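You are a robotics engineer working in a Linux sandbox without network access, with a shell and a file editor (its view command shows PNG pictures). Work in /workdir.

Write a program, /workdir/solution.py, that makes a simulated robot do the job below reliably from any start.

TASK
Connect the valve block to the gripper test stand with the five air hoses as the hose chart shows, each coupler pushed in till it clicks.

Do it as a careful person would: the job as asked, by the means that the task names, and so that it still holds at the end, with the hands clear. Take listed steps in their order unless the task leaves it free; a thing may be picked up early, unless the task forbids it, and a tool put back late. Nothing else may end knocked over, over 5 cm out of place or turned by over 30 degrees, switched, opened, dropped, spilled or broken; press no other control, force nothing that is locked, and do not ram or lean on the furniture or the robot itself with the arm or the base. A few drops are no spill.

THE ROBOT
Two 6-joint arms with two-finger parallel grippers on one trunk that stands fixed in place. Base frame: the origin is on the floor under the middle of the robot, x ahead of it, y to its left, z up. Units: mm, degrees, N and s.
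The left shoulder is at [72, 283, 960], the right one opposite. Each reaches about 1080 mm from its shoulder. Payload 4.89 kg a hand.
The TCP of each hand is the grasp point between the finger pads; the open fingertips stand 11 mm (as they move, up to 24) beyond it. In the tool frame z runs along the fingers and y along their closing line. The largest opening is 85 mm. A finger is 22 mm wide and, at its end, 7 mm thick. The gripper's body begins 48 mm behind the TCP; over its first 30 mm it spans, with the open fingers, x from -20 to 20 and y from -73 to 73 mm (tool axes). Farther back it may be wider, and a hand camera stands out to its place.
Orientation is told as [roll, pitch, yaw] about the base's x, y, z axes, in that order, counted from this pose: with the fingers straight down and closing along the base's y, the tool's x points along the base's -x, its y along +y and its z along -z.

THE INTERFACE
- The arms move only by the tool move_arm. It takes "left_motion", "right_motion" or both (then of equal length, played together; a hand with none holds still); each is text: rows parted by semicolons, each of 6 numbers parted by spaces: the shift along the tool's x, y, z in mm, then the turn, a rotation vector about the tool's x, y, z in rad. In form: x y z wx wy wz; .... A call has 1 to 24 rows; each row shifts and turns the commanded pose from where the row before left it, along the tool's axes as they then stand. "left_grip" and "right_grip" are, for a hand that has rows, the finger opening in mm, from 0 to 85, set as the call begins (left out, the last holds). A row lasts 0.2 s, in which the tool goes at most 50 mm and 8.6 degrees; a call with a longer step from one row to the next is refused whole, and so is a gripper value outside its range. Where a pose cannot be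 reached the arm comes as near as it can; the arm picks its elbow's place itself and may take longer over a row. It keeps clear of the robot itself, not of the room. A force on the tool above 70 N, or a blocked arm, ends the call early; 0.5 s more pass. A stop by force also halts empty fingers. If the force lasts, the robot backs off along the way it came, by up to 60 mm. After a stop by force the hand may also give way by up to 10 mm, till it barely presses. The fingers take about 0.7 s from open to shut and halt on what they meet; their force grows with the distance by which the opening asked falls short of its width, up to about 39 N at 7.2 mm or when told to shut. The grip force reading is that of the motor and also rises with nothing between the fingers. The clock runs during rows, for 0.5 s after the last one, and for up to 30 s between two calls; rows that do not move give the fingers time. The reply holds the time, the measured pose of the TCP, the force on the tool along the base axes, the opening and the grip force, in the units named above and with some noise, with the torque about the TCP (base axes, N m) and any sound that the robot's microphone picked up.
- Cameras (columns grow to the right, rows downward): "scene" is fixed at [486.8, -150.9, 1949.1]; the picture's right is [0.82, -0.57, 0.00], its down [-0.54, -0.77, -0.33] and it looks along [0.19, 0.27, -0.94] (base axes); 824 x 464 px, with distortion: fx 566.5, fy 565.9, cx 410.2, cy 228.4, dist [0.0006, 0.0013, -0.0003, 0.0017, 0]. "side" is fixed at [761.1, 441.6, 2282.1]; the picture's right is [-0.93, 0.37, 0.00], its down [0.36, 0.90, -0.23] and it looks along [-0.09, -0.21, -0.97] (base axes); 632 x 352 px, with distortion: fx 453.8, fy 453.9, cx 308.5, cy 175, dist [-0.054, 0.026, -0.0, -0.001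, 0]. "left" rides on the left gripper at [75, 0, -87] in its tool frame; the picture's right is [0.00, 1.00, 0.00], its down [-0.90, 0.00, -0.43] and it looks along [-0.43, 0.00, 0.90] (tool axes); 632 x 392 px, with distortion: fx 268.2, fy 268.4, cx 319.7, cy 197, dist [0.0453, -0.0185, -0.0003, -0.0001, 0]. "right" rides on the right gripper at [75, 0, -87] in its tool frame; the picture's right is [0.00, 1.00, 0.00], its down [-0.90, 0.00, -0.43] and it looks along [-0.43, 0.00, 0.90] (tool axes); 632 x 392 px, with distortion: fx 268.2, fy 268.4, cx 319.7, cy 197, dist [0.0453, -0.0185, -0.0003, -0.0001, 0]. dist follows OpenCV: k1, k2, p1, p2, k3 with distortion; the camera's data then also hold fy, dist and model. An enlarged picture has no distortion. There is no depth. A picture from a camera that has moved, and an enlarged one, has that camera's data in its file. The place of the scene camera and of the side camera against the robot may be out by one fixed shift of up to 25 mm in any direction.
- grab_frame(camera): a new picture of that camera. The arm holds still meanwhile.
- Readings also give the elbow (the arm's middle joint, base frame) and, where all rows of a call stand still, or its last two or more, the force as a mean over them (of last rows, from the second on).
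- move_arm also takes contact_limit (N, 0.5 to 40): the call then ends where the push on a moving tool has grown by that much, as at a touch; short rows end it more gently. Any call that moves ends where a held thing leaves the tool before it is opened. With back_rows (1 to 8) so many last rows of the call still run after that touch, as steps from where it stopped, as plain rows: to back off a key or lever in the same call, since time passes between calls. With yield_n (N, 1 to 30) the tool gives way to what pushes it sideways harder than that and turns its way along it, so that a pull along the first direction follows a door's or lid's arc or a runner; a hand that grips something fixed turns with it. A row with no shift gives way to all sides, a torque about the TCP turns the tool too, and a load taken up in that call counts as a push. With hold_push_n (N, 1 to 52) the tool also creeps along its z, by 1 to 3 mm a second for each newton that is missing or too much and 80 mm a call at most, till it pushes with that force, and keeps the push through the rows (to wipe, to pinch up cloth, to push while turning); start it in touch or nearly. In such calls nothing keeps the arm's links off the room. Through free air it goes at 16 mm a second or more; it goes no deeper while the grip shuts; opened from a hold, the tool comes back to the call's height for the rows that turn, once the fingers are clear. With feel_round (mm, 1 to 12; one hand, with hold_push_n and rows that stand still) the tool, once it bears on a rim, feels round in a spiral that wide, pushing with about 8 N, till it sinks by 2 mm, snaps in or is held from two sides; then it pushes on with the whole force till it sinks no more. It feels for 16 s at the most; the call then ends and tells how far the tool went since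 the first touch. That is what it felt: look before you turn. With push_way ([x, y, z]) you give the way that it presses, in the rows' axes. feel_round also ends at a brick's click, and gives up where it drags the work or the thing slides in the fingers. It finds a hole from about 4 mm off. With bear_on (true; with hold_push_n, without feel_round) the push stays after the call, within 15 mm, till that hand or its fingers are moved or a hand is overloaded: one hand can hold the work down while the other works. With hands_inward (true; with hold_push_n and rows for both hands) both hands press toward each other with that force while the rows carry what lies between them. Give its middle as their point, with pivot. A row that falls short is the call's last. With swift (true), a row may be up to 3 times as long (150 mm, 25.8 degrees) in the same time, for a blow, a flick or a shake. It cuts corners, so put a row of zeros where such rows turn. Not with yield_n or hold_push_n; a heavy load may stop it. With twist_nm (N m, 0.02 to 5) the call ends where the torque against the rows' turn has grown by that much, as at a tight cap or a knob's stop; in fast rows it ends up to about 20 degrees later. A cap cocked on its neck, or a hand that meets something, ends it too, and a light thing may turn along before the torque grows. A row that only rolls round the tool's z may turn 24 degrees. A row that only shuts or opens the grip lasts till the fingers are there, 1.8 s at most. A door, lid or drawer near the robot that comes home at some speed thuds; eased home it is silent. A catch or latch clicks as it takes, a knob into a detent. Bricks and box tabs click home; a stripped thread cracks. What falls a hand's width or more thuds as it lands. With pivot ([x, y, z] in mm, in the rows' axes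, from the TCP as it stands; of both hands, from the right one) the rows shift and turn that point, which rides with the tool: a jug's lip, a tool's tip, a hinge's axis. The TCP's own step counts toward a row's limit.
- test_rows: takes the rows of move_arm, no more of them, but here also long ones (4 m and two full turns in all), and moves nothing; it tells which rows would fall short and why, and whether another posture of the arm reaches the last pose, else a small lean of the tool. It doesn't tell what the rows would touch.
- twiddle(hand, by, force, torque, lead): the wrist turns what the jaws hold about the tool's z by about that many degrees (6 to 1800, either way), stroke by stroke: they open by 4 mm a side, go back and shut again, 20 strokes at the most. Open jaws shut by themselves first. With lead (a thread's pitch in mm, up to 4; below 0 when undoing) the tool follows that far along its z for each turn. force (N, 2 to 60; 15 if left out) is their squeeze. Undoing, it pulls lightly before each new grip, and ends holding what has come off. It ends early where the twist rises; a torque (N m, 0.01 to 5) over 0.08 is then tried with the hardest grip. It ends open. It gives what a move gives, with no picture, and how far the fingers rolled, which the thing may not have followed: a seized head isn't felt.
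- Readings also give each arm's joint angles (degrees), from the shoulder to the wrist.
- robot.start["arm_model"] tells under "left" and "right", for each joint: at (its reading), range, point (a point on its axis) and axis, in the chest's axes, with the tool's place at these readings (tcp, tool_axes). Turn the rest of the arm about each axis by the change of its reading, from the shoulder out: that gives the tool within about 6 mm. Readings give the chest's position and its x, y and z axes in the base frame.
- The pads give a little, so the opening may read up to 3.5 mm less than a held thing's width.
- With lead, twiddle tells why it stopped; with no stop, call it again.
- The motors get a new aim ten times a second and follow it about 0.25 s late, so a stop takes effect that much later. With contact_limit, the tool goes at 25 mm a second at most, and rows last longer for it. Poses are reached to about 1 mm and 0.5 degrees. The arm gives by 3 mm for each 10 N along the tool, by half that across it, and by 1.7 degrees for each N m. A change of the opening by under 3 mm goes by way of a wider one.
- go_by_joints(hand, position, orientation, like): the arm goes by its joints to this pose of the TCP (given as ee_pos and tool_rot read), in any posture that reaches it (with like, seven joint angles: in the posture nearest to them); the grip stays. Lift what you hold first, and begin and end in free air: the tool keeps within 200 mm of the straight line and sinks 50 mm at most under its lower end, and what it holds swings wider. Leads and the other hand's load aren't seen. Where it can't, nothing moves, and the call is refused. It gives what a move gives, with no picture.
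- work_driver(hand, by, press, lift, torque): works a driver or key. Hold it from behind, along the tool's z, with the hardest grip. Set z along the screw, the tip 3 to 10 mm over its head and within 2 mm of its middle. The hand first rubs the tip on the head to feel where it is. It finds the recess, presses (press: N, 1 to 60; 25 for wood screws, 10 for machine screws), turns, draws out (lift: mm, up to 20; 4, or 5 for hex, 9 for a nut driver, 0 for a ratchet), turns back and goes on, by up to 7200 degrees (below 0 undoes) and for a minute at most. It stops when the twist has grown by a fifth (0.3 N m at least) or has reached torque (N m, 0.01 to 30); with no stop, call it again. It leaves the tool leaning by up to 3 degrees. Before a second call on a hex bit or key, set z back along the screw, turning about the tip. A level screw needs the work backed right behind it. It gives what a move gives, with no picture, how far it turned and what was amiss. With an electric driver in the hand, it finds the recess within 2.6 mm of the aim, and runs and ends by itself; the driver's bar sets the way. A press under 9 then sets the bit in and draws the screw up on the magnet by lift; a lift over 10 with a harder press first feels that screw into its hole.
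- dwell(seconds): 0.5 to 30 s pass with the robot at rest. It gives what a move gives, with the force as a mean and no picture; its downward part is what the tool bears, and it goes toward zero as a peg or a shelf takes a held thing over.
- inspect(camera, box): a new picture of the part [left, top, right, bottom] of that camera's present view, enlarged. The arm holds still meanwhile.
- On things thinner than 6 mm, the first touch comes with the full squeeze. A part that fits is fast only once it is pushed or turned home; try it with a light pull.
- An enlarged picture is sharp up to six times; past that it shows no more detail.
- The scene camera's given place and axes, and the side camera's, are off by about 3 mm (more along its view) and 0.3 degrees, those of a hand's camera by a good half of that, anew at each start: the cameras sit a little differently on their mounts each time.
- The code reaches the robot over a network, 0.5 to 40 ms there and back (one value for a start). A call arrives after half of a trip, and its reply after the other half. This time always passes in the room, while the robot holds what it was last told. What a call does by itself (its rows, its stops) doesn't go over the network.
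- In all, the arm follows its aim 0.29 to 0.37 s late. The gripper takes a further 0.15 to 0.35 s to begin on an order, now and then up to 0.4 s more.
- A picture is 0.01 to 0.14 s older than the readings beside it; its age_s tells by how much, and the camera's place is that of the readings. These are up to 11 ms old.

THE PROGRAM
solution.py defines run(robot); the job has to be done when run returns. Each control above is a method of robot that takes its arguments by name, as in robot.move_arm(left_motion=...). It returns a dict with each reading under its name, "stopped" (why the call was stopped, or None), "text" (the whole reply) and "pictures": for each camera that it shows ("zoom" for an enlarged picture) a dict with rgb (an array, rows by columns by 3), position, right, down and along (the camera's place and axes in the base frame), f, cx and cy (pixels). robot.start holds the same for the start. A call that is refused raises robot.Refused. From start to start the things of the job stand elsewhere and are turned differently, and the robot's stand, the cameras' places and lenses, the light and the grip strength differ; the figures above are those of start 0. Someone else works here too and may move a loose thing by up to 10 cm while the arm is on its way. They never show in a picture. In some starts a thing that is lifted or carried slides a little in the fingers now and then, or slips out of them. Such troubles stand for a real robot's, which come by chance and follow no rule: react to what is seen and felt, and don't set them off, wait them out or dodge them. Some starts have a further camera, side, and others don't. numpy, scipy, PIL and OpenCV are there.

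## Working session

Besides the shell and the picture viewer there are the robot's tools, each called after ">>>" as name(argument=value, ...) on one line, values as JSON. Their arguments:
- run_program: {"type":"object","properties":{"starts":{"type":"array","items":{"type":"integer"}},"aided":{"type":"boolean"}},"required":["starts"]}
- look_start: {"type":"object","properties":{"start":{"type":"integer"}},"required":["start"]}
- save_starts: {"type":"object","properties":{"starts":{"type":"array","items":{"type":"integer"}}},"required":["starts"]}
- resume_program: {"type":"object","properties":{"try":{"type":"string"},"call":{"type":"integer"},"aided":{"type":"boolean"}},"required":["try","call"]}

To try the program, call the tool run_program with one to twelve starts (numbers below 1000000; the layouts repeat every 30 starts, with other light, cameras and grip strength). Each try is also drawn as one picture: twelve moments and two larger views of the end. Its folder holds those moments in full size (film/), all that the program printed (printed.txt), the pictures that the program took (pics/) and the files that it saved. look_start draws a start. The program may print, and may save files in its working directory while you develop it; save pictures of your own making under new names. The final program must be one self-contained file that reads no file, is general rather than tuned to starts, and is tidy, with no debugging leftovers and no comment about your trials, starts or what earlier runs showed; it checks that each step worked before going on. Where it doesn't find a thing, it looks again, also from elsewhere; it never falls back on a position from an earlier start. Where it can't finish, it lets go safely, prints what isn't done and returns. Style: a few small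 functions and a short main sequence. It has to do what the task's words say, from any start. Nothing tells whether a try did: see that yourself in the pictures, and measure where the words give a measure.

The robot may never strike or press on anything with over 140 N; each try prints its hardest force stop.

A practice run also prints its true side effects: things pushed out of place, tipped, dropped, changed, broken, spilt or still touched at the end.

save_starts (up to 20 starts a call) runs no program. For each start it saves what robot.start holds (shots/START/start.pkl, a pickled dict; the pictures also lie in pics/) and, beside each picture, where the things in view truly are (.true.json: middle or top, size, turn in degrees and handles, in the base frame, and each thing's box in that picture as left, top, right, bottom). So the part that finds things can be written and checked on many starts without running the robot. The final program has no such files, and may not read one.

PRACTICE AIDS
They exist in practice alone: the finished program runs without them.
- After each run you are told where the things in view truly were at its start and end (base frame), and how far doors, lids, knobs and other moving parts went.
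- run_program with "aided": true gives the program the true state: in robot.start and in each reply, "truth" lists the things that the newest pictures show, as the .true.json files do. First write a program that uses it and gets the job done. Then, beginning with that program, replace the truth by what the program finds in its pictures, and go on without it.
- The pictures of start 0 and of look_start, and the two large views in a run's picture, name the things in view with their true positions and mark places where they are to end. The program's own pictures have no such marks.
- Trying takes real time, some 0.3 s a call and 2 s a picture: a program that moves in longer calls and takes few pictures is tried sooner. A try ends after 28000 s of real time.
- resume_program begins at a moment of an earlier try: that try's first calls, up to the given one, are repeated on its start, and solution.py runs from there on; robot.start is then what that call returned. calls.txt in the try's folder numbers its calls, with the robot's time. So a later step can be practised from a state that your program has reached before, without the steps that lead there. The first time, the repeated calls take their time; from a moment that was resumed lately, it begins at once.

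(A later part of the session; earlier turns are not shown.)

>>> run_program(starts=[168,169,171,173,177,178,191,193,196,197,200,204])

```text
start 168: the program ran to its end; ended at 687 s after 325 calls; force stops 0; side effects: none; picture: runs/024_start168/film.png
truly, at the start (base frame, mm): green air hose middle [609.0, 495.0, 863.0]; green coupler middle [741.0, 511.0, 866.0], turned -99.0 degrees; green coupler middle [730.0, 439.0, 866.0], turned -99.0 degrees; red air hose middle [599.0, 385.0, 863.0]; red coupler middle [729.0, 357.0, 866.0], turned -118.0 degrees; red coupler middle [696.0, 293.0, 866.0], turned -118.0 degrees; black air hose middle [535.0, 160.0, 863.0]; black coupler middle [664.0, 195.0, 866.0], turned -91.0 degrees; black coupler middle [663.0, 123.0, 866.0], turned -91.0 degrees; blue air hose middle [535.0, -36.0, 863.0]; blue coupler middle [630.0, 58.0, 866.0], turned -61.0 degrees; blue coupler middle [665.0, -5.0, 866.0], turned -61.0 degrees; yellow air hose middle [624.0, -258.0, 863.0]; yellow coupler middle [742.0, -197.0, 866.0], turned -78.0 degrees; yellow coupler middle [757.0, -267.0, 866.0], turned -78.0 degrees; beige lamp supply middle [690.0, -430.0, 1015.0], turned -90.0 degrees
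truly, at the end (base frame, mm): green air hose middle [680.0, 66.0, 891.0]; green coupler middle [782.0, 220.0, 910.0], turned -90.0 degrees; green coupler middle [782.0, -90.0, 910.0], turned -90.0 degrees; red air hose middle [682.0, 184.0, 886.0]; red coupler middle [782.0, 340.0, 910.0], turned -90.0 degrees; red coupler middle [782.0, 30.0, 910.0], turned -90.0 degrees; black air hose middle [663.0, 88.0, 881.0]; black coupler middle [782.0, 180.0, 910.0], turned -90.0 degrees; black coupler middle [782.0, -10.0, 910.0], turned -90.0 degrees; blue air hose middle [666.0, 185.0, 884.0]; blue coupler middle [782.0, 300.0, 909.0], turned -89.0 degrees; blue coupler middle [782.0, 70.0, 910.0], turned -90.0 degrees; yellow air hose middle [680.0, 104.0, 891.0]; yellow coupler middle [782.0, 260.0, 910.0], turned -89.0 degrees; yellow coupler middle [782.0, -50.0, 910.0], turned -90.0 degrees
All five hoses are connected as the chart shows.

start 169: the program ran to its end; ended at 579 s after 285 calls; force stops 0; side effects: none; picture: runs/024_start169/film.png
truly, at the start (base frame, mm): green air hose middle [673.0, 595.0, 859.0]; green coupler middle [798.0, 550.0, 866.0], turned -126.0 degrees; green coupler middle [756.0, 491.0, 866.0], turned -126.0 degrees; red air hose middle [526.0, 246.0, 863.0]; red coupler middle [615.0, 344.0, 866.0], turned -58.0 degrees; red coupler middle [653.0, 283.0, 866.0], turned -58.0 degrees; black air hose middle [517.0, 106.0, 864.0]; black coupler middle [633.0, 176.0, 866.0], turned -72.0 degrees; black coupler middle [647.0, 109.0, 866.0], turned -74.0 degrees; blue air hose middle [486.0, 30.0, 863.0]; blue coupler middle [612.0, 54.0, 866.0], turned -95.0 degrees; blue coupler middle [615.0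, -10.0, 866.0], turned -93.0 degrees; yellow air hose middle [668.0, -129.0, 863.0]; yellow coupler middle [798.0, -159.0, 866.0], turned -119.0 degrees; yellow coupler middle [763.0, -222.0, 866.0], turned -119.0 degrees
truly, at the end (base frame, mm): green air hose middle [630.0, 115.0, 893.0]; green coupler middle [732.0, 270.0, 910.0], turned -89.0 degrees; green coupler middle [732.0, -40.0, 910.0], turned -90.0 degrees; red air hose middle [631.0, 235.0, 887.0]; red coupler middle [732.0, 390.0, 910.0], turned -90.0 degrees; red coupler middle [732.0, 80.0, 910.0], turned -90.0 degrees; black air hose middle [622.0, 163.0, 884.0]; black coupler middle [732.0, 230.0, 910.0], turned -90.0 degrees; black coupler middle [732.0, 40.0, 910.0], turned -90.0 degrees; blue air hose middle [618.0, 223.0, 886.0]; blue coupler middle [732.0, 350.0, 910.0], turned -90.0 degrees; blue coupler middle [732.0, 120.0, 910.0], turned -90.0 degrees; yellow air hose middle [630.0, 154.0, 890.0]; yellow coupler middle [732.0, 310.0, 910.0], turned -90.0 degrees; yellow coupler middle [732.0, 0.0, 910.0], turned -91.0 degrees; beige lamp supply middle [640.0, -380.0, 1015.0], turned -90.0 degrees
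All five hoses are connected as the chart shows.

start 171: the program ran to its end; ended at 1738 s after 721 calls; force stops 0; side effects: none; picture: runs/024_start171/film.png
truly, at the start (base frame, mm): green air hose middle [600.0, 340.0, 863.0]; green coupler middle [690.0, 438.0, 866.0], turned -58.0 degrees; green coupler middle [728.0, 376.0, 866.0], turned -58.0 degrees; red air hose middle [541.0, 197.0, 863.0]; red coupler middle [671.0, 227.0, 866.0], turned -93.0 degrees; red coupler middle [668.0, 156.0, 866.0], turned -93.0 degrees; black air hose middle [557.0, 36.0, 863.0]; black coupler middle [689.0, 70.0, 866.0], turned -90.0 degrees; black coupler middle [679.0, 10.0, 866.0], turned -83.0 degrees; blue air hose middle [580.0, -48.0, 864.0]; blue coupler middle [711.0, -68.0, 866.0], turned -114.0 degrees; blue coupler middle [682.0, -133.0, 866.0], turned -116.0 degrees; yellow air hose middle [559.0, -272.0, 863.0]; yellow coupler middle [685.0, -230.0, 866.0], turned -87.0 degrees; yellow coupler middle [689.0, -302.0, 866.0], turned -87.0 degrees
truly, at the end (base frame, mm): green air hose middle [599.0, 342.0, 863.0]; green coupler middle [690.0, 438.0, 866.0], turned -58.0 degrees; green coupler middle [728.0, 376.0, 866.0], turned -58.0 degrees; red air hose middle [682.0, 134.0, 886.0]; red coupler middle [782.0, 290.0, 910.0], turned -90.0 degrees; red coupler middle [782.0, -20.0, 910.0], turned -91.0 degrees; black air hose middle [596.0, 201.0, 875.0]; black coupler middle [782.0, 130.0, 910.0], turned -90.0 degrees; black coupler middle [519.0, 116.0, 866.0], turned -164.0 degrees; blue air hose middle [441.0, 203.0, 756.0]; blue coupler middle [537.0, 121.0, 867.0], turned -146.0 degrees; blue coupler middle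 [434.0, 201.0, 535.0], turned 170.0 degrees; yellow air hose middle [559.0, -272.0, 863.0]; yellow coupler middle [685.0, -230.0, 866.0], turned -87.0 degrees; yellow coupler middle [689.0, -302.0, 866.0], turned -87.0 degrees; beige lamp supply middle [690.0, -480.0, 1015.0], turned -90.0 degrees
Stopped, as too many moves went wrong.  Not plugged in: black at the test stand, blue at the test stand, blue at the valve block, green at the test stand, green at the valve block, yellow at the test stand, yellow at the valve block.

start 173: the program ran to its end; ended at 877 s after 406 calls; force stops 0; side effects: none; picture: runs/024_start173/film.png
truly, at the start (base frame, mm): green air hose middle [623.0, 353.0, 864.0]; green coupler middle [750.0, 395.0, 866.0], turned -87.0 degrees; green coupler middle [752.0, 323.0, 866.0], turned -89.0 degrees; red air hose middle [653.0, 256.0, 864.0]; red coupler middle [784.0, 269.0, 866.0], turned -96.0 degrees; red coupler middle [775.0, 198.0, 866.0], turned -100.0 degrees; black air hose middle [564.0, 145.0, 863.0]; black coupler middle [697.0, 139.0, 866.0], turned -108.0 degrees; black coupler middle [675.0, 70.0, 866.0], turned -108.0 degrees; blue air hose middle [680.0, -20.0, 863.0]; blue coupler middle [782.0, 64.0, 866.0], turned -66.0 degrees; blue coupler middle [812.0, -1.0, 866.0], turned -66.0 degrees; yellow air hose middle [649.0, -145.0, 863.0]; yellow coupler middle [782.0, -162.0, 866.0], turned -115.0 degrees; yellow coupler middle [752.0, -227.0, 866.0], turned -115.0 degrees; beige lamp supply middle [740.0, -480.0, 1015.0], turned -90.0 degrees
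truly, at the end (base frame, mm): green air hose middle [730.0, 16.0, 892.0]; green coupler middle [832.0, 170.0, 910.0], turned -90.0 degrees; green coupler middle [832.0, -140.0, 910.0], turned -90.0 degrees; red air hose middle [730.0, 139.0, 887.0]; red coupler middle [832.0, 289.0, 910.0], turned -88.0 degrees; red coupler middle [831.0, -19.0, 910.0], turned -93.0 degrees; black air hose middle [713.0, 38.0, 882.0]; black coupler middle [832.0, 130.0, 910.0], turned -90.0 degrees; black coupler middle [832.0, -60.0, 910.0], turned -90.0 degrees; blue air hose middle [719.0, 132.0, 879.0]; blue coupler middle [832.0, 250.0, 909.0], turned -90.0 degrees; blue coupler middle [832.0, 20.0, 910.0], turned -90.0 degrees; yellow air hose middle [730.0, 54.0, 890.0]; yellow coupler middle [832.0, 210.0, 910.0], turned -90.0 degrees; yellow coupler middle [832.0, -100.0, 910.0], turned -90.0 degrees
All five hoses are connected as the chart shows.

start 177: the program ran to its end; ended at 600 s after 308 calls; force stops 0; side effects: none; picture: runs/024_start177/film.png
truly, at the start (base frame, mm): green air hose middle [588.0, 312.0, 863.0]; green coupler middle [702.0, 380.0, 866.0], turned -75.0 degrees; green coupler middle [721.0, 311.0, 866.0], turned -75.0 degrees; red air hose middle [657.0, 175.0, 863.0]; red coupler middle [758.0, 262.0, 866.0], turned -65.0 degrees; red coupler middle [789.0, 196.0, 866.0], turned -65.0 degrees; black air hose middle [654.0, 60.0, 863.0]; black coupler middle [785.0, 81.0, 866.0], turned -96.0 degrees; black coupler middle [777.0, 10.0, 866.0], turned -97.0 degrees; blue air hose middle [601.0, -90.0, 863.0]; blue coupler middle [694.0, 4.0, 866.0], turned -61.0 degrees; blue coupler middle [730.0, -57.0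, 866.0], turned -60.0 degrees; yellow air hose middle [561.0, -168.0, 864.0]; yellow coupler middle [663.0, -83.0, 866.0], turned -65.0 degrees; yellow coupler middle [693.0, -148.0, 866.0], turned -65.0 degrees
truly, at the end (base frame, mm): green air hose middle [730.0, 16.0, 891.0]; green coupler middle [832.0, 170.0, 910.0], turned -90.0 degrees; green coupler middle [832.0, -140.0, 910.0], turned -90.0 degrees; red air hose middle [732.0, 136.0, 886.0]; red coupler middle [832.0, 290.0, 910.0], turned -89.0 degrees; red coupler middle [832.0, -20.0, 910.0], turned -90.0 degrees; black air hose middle [718.0, 55.0, 882.0]; black coupler middle [832.0, 130.0, 910.0], turned -90.0 degrees; black coupler middle [832.0, -60.0, 910.0], turned -90.0 degrees; blue air hose middle [723.0, 108.0, 885.0]; blue coupler middle [832.0, 249.0, 910.0], turned -89.0 degrees; blue coupler middle [832.0, 20.0, 910.0], turned -90.0 degrees; yellow air hose middle [730.0, 54.0, 890.0]; yellow coupler middle [832.0, 210.0, 910.0], turned -90.0 degrees; yellow coupler middle [832.0, -100.0, 910.0], turned -90.0 degrees
All five hoses are connected as the chart shows.

start 178: the program ran to its end; ended at 672 s after 320 calls; force stops 0; side effects: none; picture: runs/024_start178/film.png
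truly, at the start (base frame, mm): green air hose middle [562.0, 383.0, 863.0]; green coupler middle [668.0, 463.0, 866.0], turned -68.0 degrees; green coupler middle [694.0, 396.0, 866.0], turned -68.0 degrees; red air hose middle [664.0, 274.0, 863.0]; red coupler middle [764.0, 362.0, 866.0], turned -64.0 degrees; red coupler middle [795.0, 297.0, 866.0], turned -64.0 degrees; black air hose middle [663.0, 91.0, 864.0]; black coupler middle [764.0, 185.0, 866.0], turned -65.0 degrees; black coupler middle [791.0, 114.0, 866.0], turned -59.0 degrees; blue air hose middle [582.0, 67.0, 863.0]; blue coupler middle [665.0, 167.0, 866.0], turned -56.0 degrees; blue coupler middle [709.0, 114.0, 866.0], turned -57.0 degrees; yellow air hose middle [686.0, -24.0, 863.0]; yellow coupler middle [815.0, -61.0, 866.0], turned -122.0 degrees; yellow coupler middle [777.0, -122.0, 866.0], turned -122.0 degrees
truly, at the end (base frame, mm): green air hose middle [730.0, 116.0, 892.0]; green coupler middle [832.0, 270.0, 910.0], turned -90.0 degrees; green coupler middle [832.0, -40.0, 910.0], turned -90.0 degrees; red air hose middle [732.0, 234.0, 887.0]; red coupler middle [832.0, 390.0, 910.0], turned -90.0 degrees; red coupler middle [832.0, 80.0, 910.0], turned -90.0 degrees; black air hose middle [712.0, 138.0, 881.0]; black coupler middle [832.0, 229.0, 910.0], turned -88.0 degrees; black coupler middle [831.0, 41.0, 910.0], turned -93.0 degrees; blue air hose middle [716.0, 233.0, 885.0]; blue coupler middle [832.0, 350.0, 910.0], turned -90.0 degrees; blue coupler middle [832.0, 120.0, 910.0], turned -90.0 degrees; yellow air hose middle [730.0, 155.0, 889.0]; yellow coupler middle [831.0, 310.0, 910.0], turned -90.0 degrees; yellow coupler middle [832.0, 0.0, 910.0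], turned -90.0 degrees
All five hoses are connected as the chart shows.

start 191: the program ran to its end; ended at 663 s after 326 calls; force stops 0; side effects: none; picture: runs/024_start191/film.png
truly, at the start (base frame, mm): green air hose middle [617.0, 485.0, 863.0]; green coupler middle [746.0, 519.0, 866.0], turned -91.0 degrees; green coupler middle [745.0, 447.0, 866.0], turned -91.0 degrees; red air hose middle [664.0, 281.0, 863.0]; red coupler middle [777.0, 352.0, 866.0], turned -73.0 degrees; red coupler middle [797.0, 283.0, 866.0], turned -73.0 degrees; black air hose middle [626.0, 133.0, 863.0]; black coupler middle [747.0, 187.0, 866.0], turned -81.0 degrees; black coupler middle [758.0, 116.0, 866.0], turned -81.0 degrees; blue air hose middle [676.0, -29.0, 863.0]; blue coupler middle [765.0, 70.0, 866.0], turned -58.0 degrees; blue coupler middle [804.0, 9.0, 866.0], turned -58.0 degrees; yellow air hose middle [524.0, -83.0, 861.0]; yellow coupler middle [657.0, -65.0, 866.0], turned -98.0 degrees; yellow coupler middle [645.0, -136.0, 866.0], turned -98.0 degrees
truly, at the end (base frame, mm): green air hose middle [730.0, 116.0, 892.0]; green coupler middle [832.0, 270.0, 910.0], turned -90.0 degrees; green coupler middle [832.0, -40.0, 910.0], turned -90.0 degrees; red air hose middle [732.0, 235.0, 887.0]; red coupler middle [832.0, 390.0, 910.0], turned -90.0 degrees; red coupler middle [832.0, 80.0, 910.0], turned -90.0 degrees; black air hose middle [721.0, 164.0, 882.0]; black coupler middle [832.0, 230.0, 910.0], turned -90.0 degrees; black coupler middle [832.0, 40.0, 910.0], turned -90.0 degrees; blue air hose middle [718.0, 217.0, 885.0]; blue coupler middle [831.0, 348.0, 910.0], turned -86.0 degrees; blue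 coupler middle [832.0, 120.0, 909.0], turned -91.0 degrees; yellow air hose middle [730.0, 154.0, 890.0]; yellow coupler middle [832.0, 310.0, 910.0], turned -90.0 degrees; yellow coupler middle [832.0, 0.0, 910.0], turned -90.0 degrees
All five hoses are connected as the chart shows.

start 193: the program ran to its end; ended at 703 s after 332 calls; force stops 0; side effects: none; picture: runs/024_start193/film.png
truly, at the start (base frame, mm): green air hose middle [755.0, 510.0, 863.0]; green coupler middle [888.0, 502.0, 866.0], turned -109.0 degrees; green coupler middle [864.0, 434.0, 866.0], turned -109.0 degrees; red air hose middle [621.0, 290.0, 863.0]; red coupler middle [754.0, 282.0, 866.0], turned -109.0 degrees; red coupler middle [731.0, 214.0, 866.0], turned -109.0 degrees; black air hose middle [651.0, 183.0, 863.0]; black coupler middle [792.0, 152.0, 866.0], turned -109.0 degrees; black coupler middle [739.0, 98.0, 866.0], turned -119.0 degrees; blue air hose middle [647.0, 59.0, 863.0]; blue coupler middle [777.0, 28.0, 866.0], turned -110.0 degrees; blue coupler middle [740.0, -32.0, 866.0], turned -122.0 degrees; yellow air hose middle [679.0, -106.0, 863.0]; yellow coupler middle [812.0, -115.0, 866.0], turned -110.0 degrees; yellow coupler middle [788.0, -183.0, 866.0], turned -110.0 degrees
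truly, at the end (base frame, mm): green air hose middle [731.0, 66.0, 887.0]; green coupler middle [832.0, 220.0, 910.0], turned -90.0 degrees; green coupler middle [832.0, -90.0, 910.0], turned -90.0 degrees; red air hose middle [731.0, 196.0, 886.0]; red coupler middle [831.0, 339.0, 911.0], turned -88.0 degrees; red coupler middle [830.0, 31.0, 910.0], turned -94.0 degrees; black air hose middle [745.0, 141.0, 887.0]; black coupler middle [832.0, 180.0, 910.0], turned -90.0 degrees; black coupler middle [832.0, -10.0, 910.0], turned -91.0 degrees; blue air hose middle [724.0, 187.0, 884.0]; blue coupler middle [831.0, 300.0, 911.0], turned -89.0 degrees; blue coupler middle [832.0, 70.0, 910.0], turned -90.0 degrees; yellow air hose middle [732.0, 103.0, 887.0]; yellow coupler middle [832.0, 260.0, 910.0], turned -90.0 degrees; yellow coupler middle [832.0, -50.0, 910.0], turned -90.0 degrees
All five hoses are connected as the chart shows.

start 196: the program ran to its end; ended at 858 s after 406 calls; force stops 0; side effects: none; picture: runs/024_start196/film.png
truly, at the start (base frame, mm): green air hose middle [463.0, 230.0, 860.0]; green coupler middle [573.0, 304.0, 866.0], turned -71.0 degrees; green coupler middle [596.0, 236.0, 866.0], turned -74.0 degrees; red air hose middle [590.0, 173.0, 863.0]; red coupler middle [712.0, 225.0, 866.0], turned -82.0 degrees; red coupler middle [722.0, 154.0, 866.0], turned -82.0 degrees; black air hose middle [557.0, 44.0, 863.0]; black coupler middle [671.0, 113.0, 866.0], turned -74.0 degrees; black coupler middle [690.0, 43.0, 866.0], turned -74.0 degrees; blue air hose middle [521.0, -73.0, 863.0]; blue coupler middle [636.0, -32.0, 866.0], turned -90.0 degrees; blue coupler middle [661.0,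 -100.0, 866.0], turned -92.0 degrees; yellow air hose middle [623.0, -295.0, 863.0]; yellow coupler middle [747.0, -247.0, 866.0], turned -85.0 degrees; yellow coupler middle [754.0, -319.0, 866.0], turned -85.0 degrees
truly, at the end (base frame, mm): green air hose middle [682.0, 20.0, 886.0]; green coupler middle [782.0, 170.0, 910.0], turned -89.0 degrees; green coupler middle [782.0, -140.0, 910.0], turned -90.0 degrees; red air hose middle [685.0, 135.0, 885.0]; red coupler middle [782.0, 290.0, 910.0], turned -90.0 degrees; red coupler middle [782.0, -20.0, 910.0], turned -91.0 degrees; black air hose middle [666.0, 15.0, 881.0]; black coupler middle [781.0, 129.0, 909.0], turned -88.0 degrees; black coupler middle [782.0, -60.0, 910.0], turned -90.0 degrees; blue air hose middle [667.0, 133.0, 884.0]; blue coupler middle [782.0, 250.0, 910.0], turned -90.0 degrees; blue coupler middle [782.0, 20.0, 910.0], turned -90.0 degrees; yellow air hose middle [680.0, 54.0, 890.0]; yellow coupler middle [782.0, 210.0, 910.0], turned -90.0 degrees; yellow coupler middle [782.0, -100.0, 910.0], turned -90.0 degrees; beige lamp supply middle [690.0, -480.0, 1015.0], turned -90.0 degrees
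All five hoses are connected as the chart shows.

start 197: the program ran to its end; ended at 655 s after 328 calls; force stops 0; side effects: none; picture: runs/024_start197/film.png
truly, at the start (base frame, mm): green air hose middle [576.0, 294.0, 863.0]; green coupler middle [655.0, 401.0, 866.0], turned -52.0 degrees; green coupler middle [699.0, 344.0, 866.0], turned -52.0 degrees; red air hose middle [515.0, 147.0, 863.0]; red coupler middle [610.0, 240.0, 866.0], turned -61.0 degrees; red coupler middle [644.0, 177.0, 866.0], turned -61.0 degrees; black air hose middle [599.0, 2.0, 863.0]; black coupler middle [686.0, 102.0, 866.0], turned -58.0 degrees; black coupler middle [725.0, 42.0, 866.0], turned -58.0 degrees; blue air hose middle [539.0, -56.0, 864.0]; blue coupler middle [669.0, -30.0, 866.0], turned -91.0 degrees; blue coupler middle [665.0, -102.0, 866.0], turned -96.0 degrees; yellow air hose middle [521.0, -229.0, 863.0]; yellow coupler middle [624.0, -146.0, 866.0], turned -67.0 degrees; yellow coupler middle [653.0, -212.0, 866.0], turned -67.0 degrees; beige lamp supply middle [640.0, -480.0, 1015.0], turned -90.0 degrees
truly, at the end (base frame, mm): green air hose middle [630.0, 16.0, 891.0]; green coupler middle [732.0, 170.0, 910.0], turned -90.0 degrees; green coupler middle [732.0, -140.0, 910.0], turned -90.0 degrees; red air hose middle [632.0, 134.0, 886.0]; red coupler middle [732.0, 290.0, 910.0], turned -90.0 degrees; red coupler middle [732.0, -20.0, 910.0], turned -90.0 degrees; black air hose middle [614.0, 46.0, 881.0]; black coupler middle [732.0, 130.0, 910.0], turned -89.0 degrees; black coupler middle [732.0, -60.0, 910.0], turned -90.0 degrees; blue air hose middle [616.0, 134.0, 884.0]; blue coupler middle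 [732.0, 250.0, 910.0], turned -90.0 degrees; blue coupler middle [732.0, 20.0, 910.0], turned -90.0 degrees; yellow air hose middle [630.0, 53.0, 891.0]; yellow coupler middle [732.0, 210.0, 910.0], turned -90.0 degrees; yellow coupler middle [732.0, -100.0, 910.0], turned -90.0 degrees; beige lamp supply middle [640.0, -480.0, 1015.0], turned -90.0 degrees
All five hoses are connected as the chart shows.

start 200: the program ran to its end; ended at 879 s after 414 calls; force stops 0; side effects: none; picture: runs/024_start200/film.png
truly, at the start (base frame, mm): green air hose middle [700.0, 313.0, 864.0]; green coupler middle [791.0, 409.0, 866.0], turned -58.0 degrees; green coupler middle [828.0, 348.0, 866.0], turned -63.0 degrees; red air hose middle [663.0, 226.0, 863.0]; red coupler middle [793.0, 261.0, 866.0], turned -91.0 degrees; red coupler middle [789.0, 192.0, 866.0], turned -87.0 degrees; black air hose middle [594.0, 148.0, 864.0]; black coupler middle [707.0, 220.0, 866.0], turned -75.0 degrees; black coupler middle [727.0, 149.0, 866.0], turned -74.0 degrees; blue air hose middle [640.0, -28.0, 863.0]; blue coupler middle [772.0, -12.0, 866.0], turned -99.0 degrees; blue coupler middle [761.0, -83.0, 866.0], turned -99.0 degrees; yellow air hose middle [606.0, -257.0, 863.0]; yellow coupler middle [724.0, -195.0, 866.0], turned -78.0 degrees; yellow coupler middle [739.0, -266.0, 866.0], turned -78.0 degrees
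truly, at the end (base frame, mm): green air hose middle [732.0, 16.0, 886.0]; green coupler middle [832.0, 170.0, 910.0], turned -90.0 degrees; green coupler middle [832.0, -140.0, 910.0], turned -90.0 degrees; red air hose middle [734.0, 140.0, 880.0]; red coupler middle [831.0, 290.0, 909.0], turned -89.0 degrees; red coupler middle [832.0, -20.0, 910.0], turned -91.0 degrees; black air hose middle [762.0, 41.0, 900.0]; black coupler middle [832.0, 130.0, 910.0], turned -90.0 degrees; black coupler middle [831.0, -59.0, 909.0], turned -93.0 degrees; blue air hose middle [734.0, 139.0, 882.0]; blue coupler middle [832.0, 250.0, 910.0], turned -90.0 degrees; blue coupler middle [832.0, 20.0, 910.0], turned -91.0 degrees; yellow air hose middle [732.0, 54.0, 885.0]; yellow coupler middle [832.0, 210.0, 910.0], turned -90.0 degrees; yellow coupler middle [832.0, -100.0, 910.0], turned -90.0 degrees
All five hoses are connected as the chart shows.

start 204: the program ran to its end; ended at 773 s after 376 calls; force stops 0; side effects: none; picture: runs/024_start204/film.png
truly, at the start (base frame, mm): green air hose middle [763.0, 402.0, 863.0]; green coupler middle [891.0, 440.0, 866.0], turned -89.0 degrees; green coupler middle [892.0, 368.0, 866.0], turned -89.0 degrees; red air hose middle [591.0, 187.0, 863.0]; red coupler middle [706.0, 254.0, 866.0], turned -75.0 degrees; red coupler middle [725.0, 185.0, 866.0], turned -75.0 degrees; black air hose middle [625.0, 89.0, 863.0]; black coupler middle [748.0, 141.0, 866.0], turned -83.0 degrees; black coupler middle [757.0, 69.0, 866.0], turned -83.0 degrees; blue air hose middle [620.0, -121.0, 863.0]; blue coupler middle [743.0, -52.0, 866.0], turned -74.0 degrees; blue coupler middle [744.0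, -123.0, 866.0], turned -74.0 degrees; yellow air hose middle [569.0, -227.0, 863.0]; yellow coupler middle [675.0, -170.0, 866.0], turned -84.0 degrees; yellow coupler middle [714.0, -236.0, 866.0], turned -85.0 degrees
truly, at the end (base frame, mm): green air hose middle [730.0, 15.0, 892.0]; green coupler middle [832.0, 170.0, 910.0], turned -90.0 degrees; green coupler middle [832.0, -140.0, 910.0], turned -90.0 degrees; red air hose middle [732.0, 134.0, 887.0]; red coupler middle [832.0, 290.0, 910.0], turned -90.0 degrees; red coupler middle [832.0, -20.0, 910.0], turned -90.0 degrees; black air hose middle [714.0, 47.0, 883.0]; black coupler middle [832.0, 130.0, 910.0], turned -90.0 degrees; black coupler middle [832.0, -60.0, 910.0], turned -90.0 degrees; blue air hose middle [716.0, 134.0, 885.0]; blue coupler middle [832.0, 250.0, 910.0], turned -90.0 degrees; blue coupler middle [832.0, 20.0, 910.0], turned -90.0 degrees; yellow air hose middle [730.0, 53.0, 891.0]; yellow coupler middle [832.0, 210.0, 910.0], turned -89.0 degrees; yellow coupler middle [832.0, -100.0, 910.0], turned -90.0 degrees
All five hoses are connected as the chart shows.
```

```bash
cd /workdir; python dev/sm.py 024; python dev/replay.py 4 470 024_start171:0,1,2,3,4,5,6,7,8,9,10,11,12,13,14,15,16,17,18,19,20,21,22,23
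```

```text
024_start168  B0s1s K0P1P R0P1P B0r0Po1P Y0s1h1P0P G1s0P1P | {} | seated 10 0.78 OK
024_start169  B0s K0P1P R0P1P B0P1P Y0s1P0P G1s0Pf1P | {} | seated 10 0.8 OK
024_start171  B0s K0P B0h___ K1h'*!1h*!1h*!1h*_1r!__1h*!1h*______ R0P1r1Po______ B0h'__ K1r!_1h*!1h*!1h*___1h*!1h*!__1s*!1r*!_ B1h K1r!___1s*!1r*!1h*_1h'_ | {'it does not lie as expected': 4, 'the fingers shut to 5.5 mm': 2, 'the fingers met something': 9} | seated 0 0 Stopped, as too many moves went wrong.  Not plugged in: black at the test stand, blue at the test stand, blue at the valve block, green at the test stand, green at the valve block, yellow at the test stand, yellow at the valve block.
024_start173  K0P1r1P R0s1s B0P1s1P Y0s'1s1P'0P R0P1P G1r!1h'1s0P1P | {'the fingers met something': 1} | seated 10 0.78 OK
024_start177  B1s'(thud) K0P1P R0P1P B0P Y0h B1P Y0h1P0r0P G1s0P1P | {} | seated 10 0.79 OK
024_start178  B0s K0P1P B1sc R0P1P B1r!1h' Y0s1P0P B1P0P G1s0P1P | {'it slipped out of the fingers': 1} | seated 10 0.79 OK
024_start191  B0s1s!1r!1h K0P1P R0P1P B1P0P Y0h'0r1P0P G1s0P1P | {'the fingers met something': 2} | seated 10 0.8 OK
024_start193  B1s K0P1P B0s R0P1P B1P!1r0rc0Po1P Y0s'1P0P G1s0P1P | {'it does not lie as expected': 1} | seated 10 0.77 OK
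024_start196  R1s1h B0s K0P1P R0P1r!1h1P G1s B0r0r!0h0P1P G1r0P1P Y0s1h1P0r0P | {'it slipped out of the fingers': 1, 'it does not lie as expected': 1} | seated 10 0.73 OK
024_start197  B0s K1s0P1P R0r0P1P B0r1P0P Y0s1P0P G1s0P1P | {} | seated 10 0.74 OK
024_start200  B1s K1P0P B0s0r R0P1P B0P1r1r1P Y0s1h1P0P__ G1h!_1h*!1h*!1h*!1h*1r0P1P | {'it does not lie as expected': 1, 'the fingers met something': 3} | seated 10 0.78 OK
024_start204  B0s K0P1P R0P1P B0s1P0P Y0s1h1r1P'0P G1h1s0P1P | {} | seated 10 0.8 OK
['71:0', '71:1', '71:2', '71:3', '71:4', '71:5', '71:6', '71:7', '71:8', '71:9', '71:10', '71:11', '71:12', '71:13', '71:14', '71:15', '71:16', '71:17', '71:18', '71:19', '71:20', '71:21', '71:22', '71:23']
```

View /workdir/v/x.png

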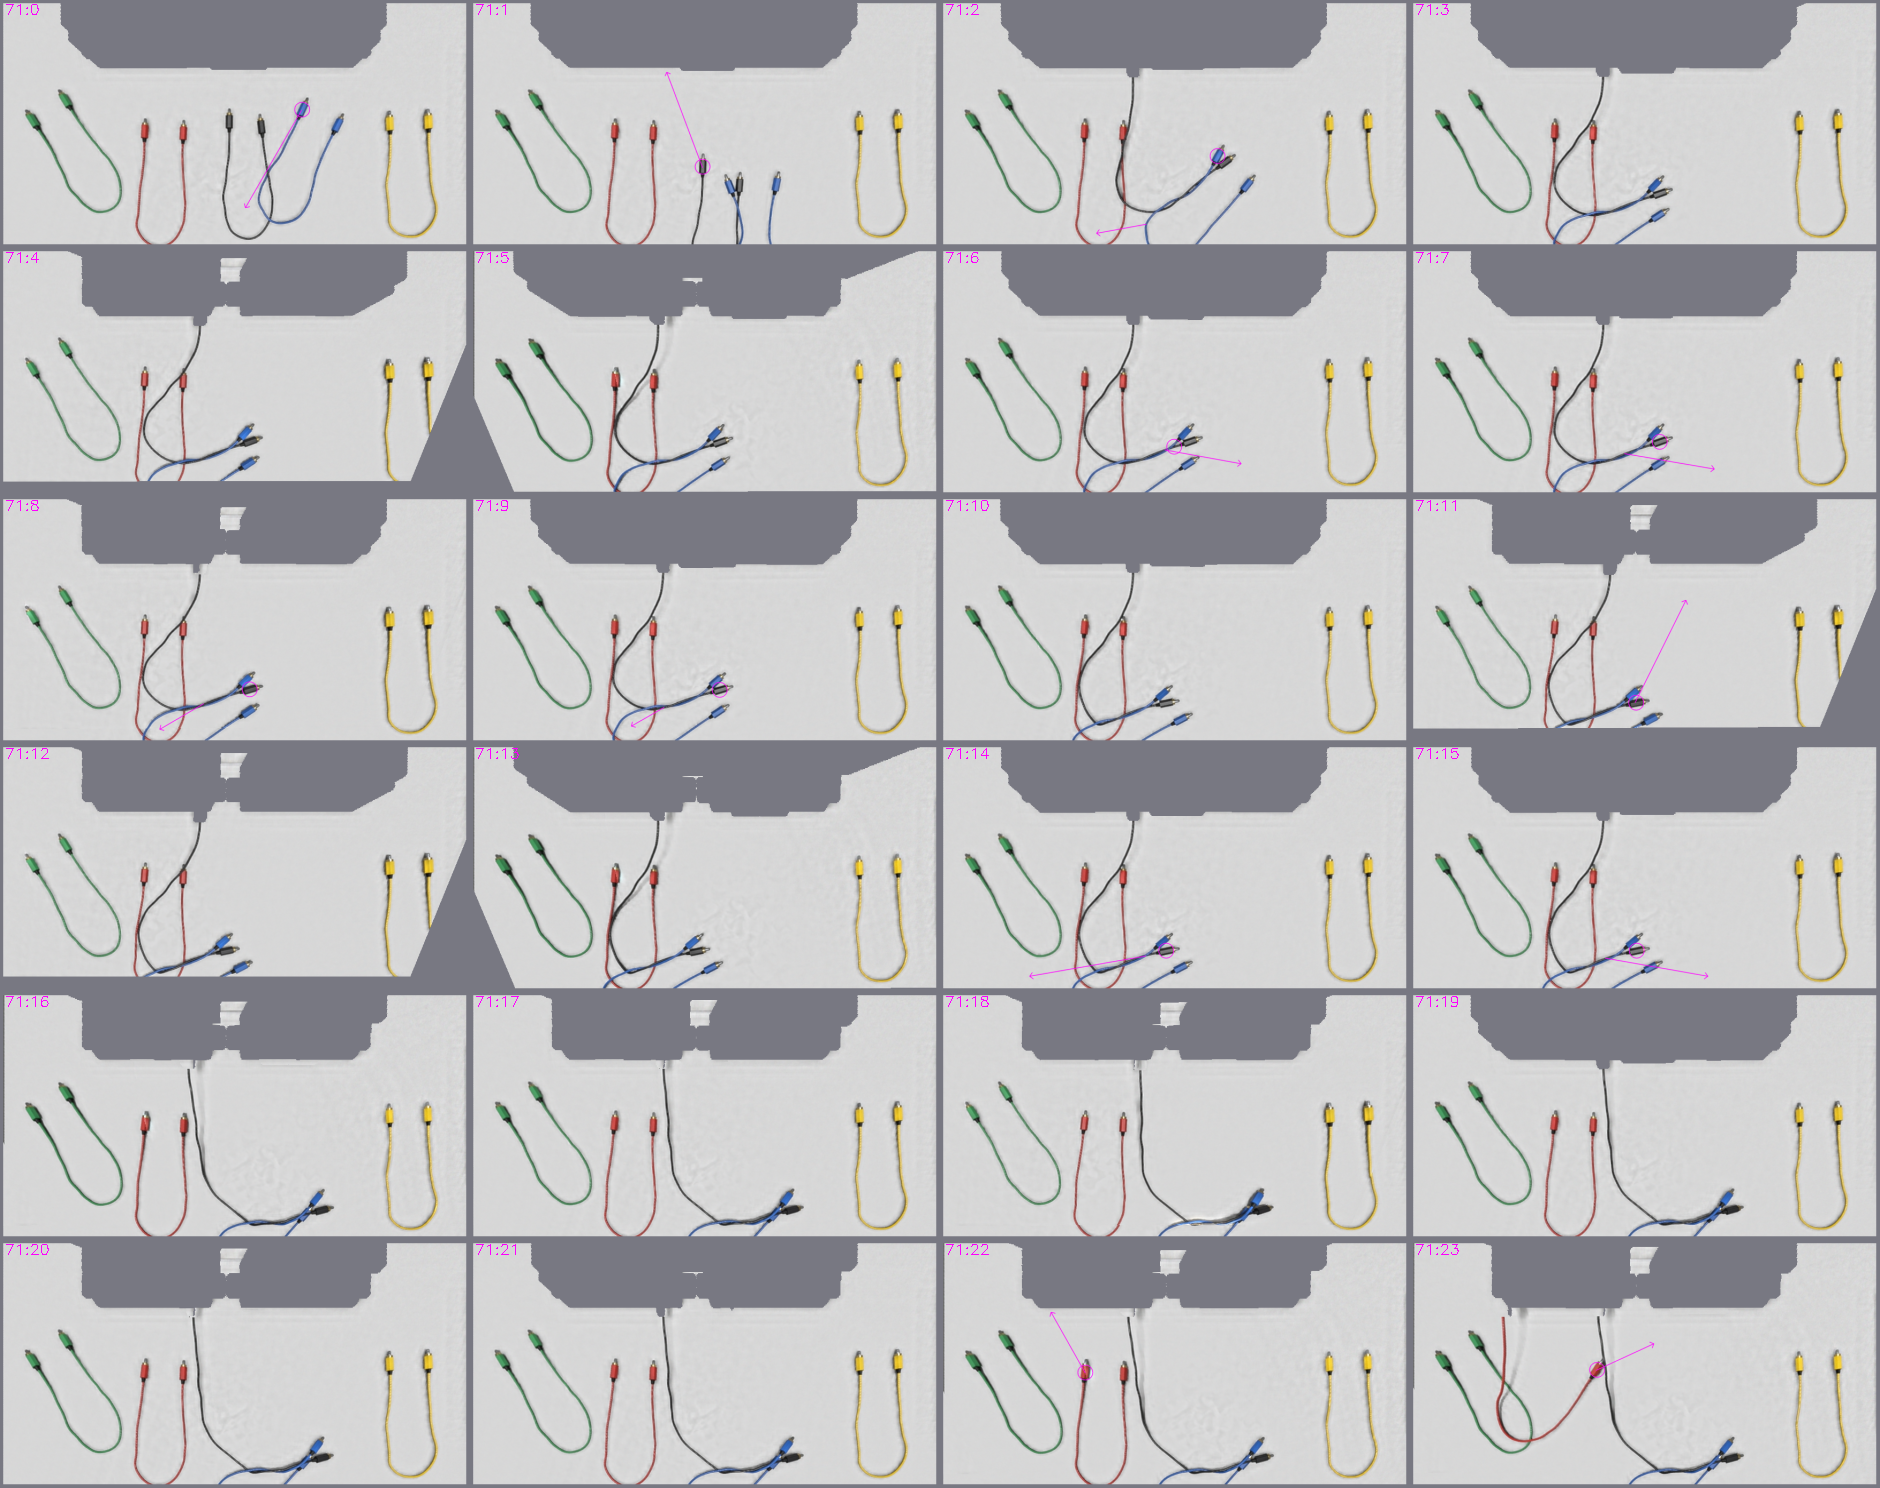

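```bash
cd /workdir; python dev/replay.py 4 470 024_start200:14,15,16,18,19,20,21,22,23,24,25 024_start177:0,1,6,7,8,9,10 024_start191:0,1,2,3,4,5; grep -n -B12 -A3 thud runs/024_start177/log.txt | cut -c1-260
```

```text
['00:14', '00:15', '00:16', '00:18', '00:19', '00:20', '00:21', '00:22', '00:23', '00:24', '00:25', '77:0', '77:1', '77:6', '77:7', '77:8', '77:9', '77:10', '91:0', '91:1', '91:2', '91:3', '91:4', '91:5']
66-  [39] picture 18 right None
67-   closer [726.7 -59.2 866.4] 31 was [727.6 -59.7 866.4] 30 room 13.0 was 13.0 gap 35.4
68-  [40] t=68 r rows=7  [726.5, -59.5, 904.4] [-0.2, -0.1, 30.9] f [0.0, -0.1, 0.6] w 20.4 0.0 head pan, tilt: [10.5, 42.8]
69-  [41] t=69 r rows=2  [727.2, -59.3, 898.5] [-0.2, -0.1, 30.9] f [-0.3, 0.2, -0.5] w 20.4 0.0 head pan, tilt: [10.5, 42.8]
70-  [42] t=71 r rows=12 {'contact_limit': 3} [725.0, -59.7, 884.2] [-0.2, -0.1, 30.9] f [0.7, -0.1, 1.1] w 20.4 0.0 head pan, tilt: [10.5, 42.8] stopped in row 11 (right hand): the force on the tool changed by as much as was asked; the commanded pose now 
71-   down [-1.7 -0.5 -0.2 -0.1  0.1 -0.2]
72-  [43] t=73 r rows=1 {'right_grip': 0} [724.9, -59.6, 884.4] [-0.2, -0.1, 30.9] f [-0.47, 0.14, 0.27] w 14.0 32.6 head pan, tilt: [10.5, 42.8]
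73-  [44] t=78 r rows=24 {'contact_limit': 6} [734.0, -89.5, 947.0] [0.2, 0.4, -0.5] f [-0.1, 0.3, -0.2] w 14.0 32.6 head pan, tilt: [10.5, 42.9]
74-  [45] t=83 r rows=24 {'contact_limit': 6} [770.5, -123.6, 890.6] [-0.2, 0.2, -58.5] f [1.0, -0.1, -0.9] w 14.0 32.5 head pan, tilt: [10.5, 42.8]
75-  [46] t=85 r rows=4 {'contact_limit': 4} [772.0, -124.7, 885.3] [-0.2, 0.2, -58.5] f [0.7, -0.7, -0.5] w 14.0 32.6 head pan, tilt: [10.5, 42.8]
76-  [47] t=86 r rows=1 {'right_grip': 20.0} [771.9, -124.7, 885.3] [-0.2, 0.2, -58.4] f [-0.09, -0.18, 0.16] w 20.6 0.1 head pan, tilt: [10.5, 42.8]
77-  [48] t=89 r rows=13 {'contact_limit': 4} [771.4, -124.4, 948.1] [-0.2, 0.2, -58.4] f [-0.5, 0.4, 0.7] w 20.6 0.2 head pan, tilt: [10.5, 42.8]
78:  [49] t=92 r rows=13 {'contact_limit': 4} [770.8, -123.1, 1006.2] [-0.2, 0.2, -58.4] f [0.3, -0.1, 0.5] w 20.6 0.0 head pan, tilt: [10.5, 42.8] heard: thud
79-  [50] t=97 r rows=20  [349.9, -519.4, 1281.5] [0.1, 0.0, 0.2] f [-0.1, 0.2, 0.2] w 20.6 0.0 head pan, tilt: [10.5, 42.8]
80-  [51] t=100 l rows=12 {'left_grip': 4} [657.1, 62.1, 1224.4] [0.0, 4.8, -0.1] f [0.19, -0.28, 0.48] w 4.4 0.0 head pan, tilt: [10.5, 42.8]
81-  [52] picture 19 left [0, 0, 330, 290]
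```

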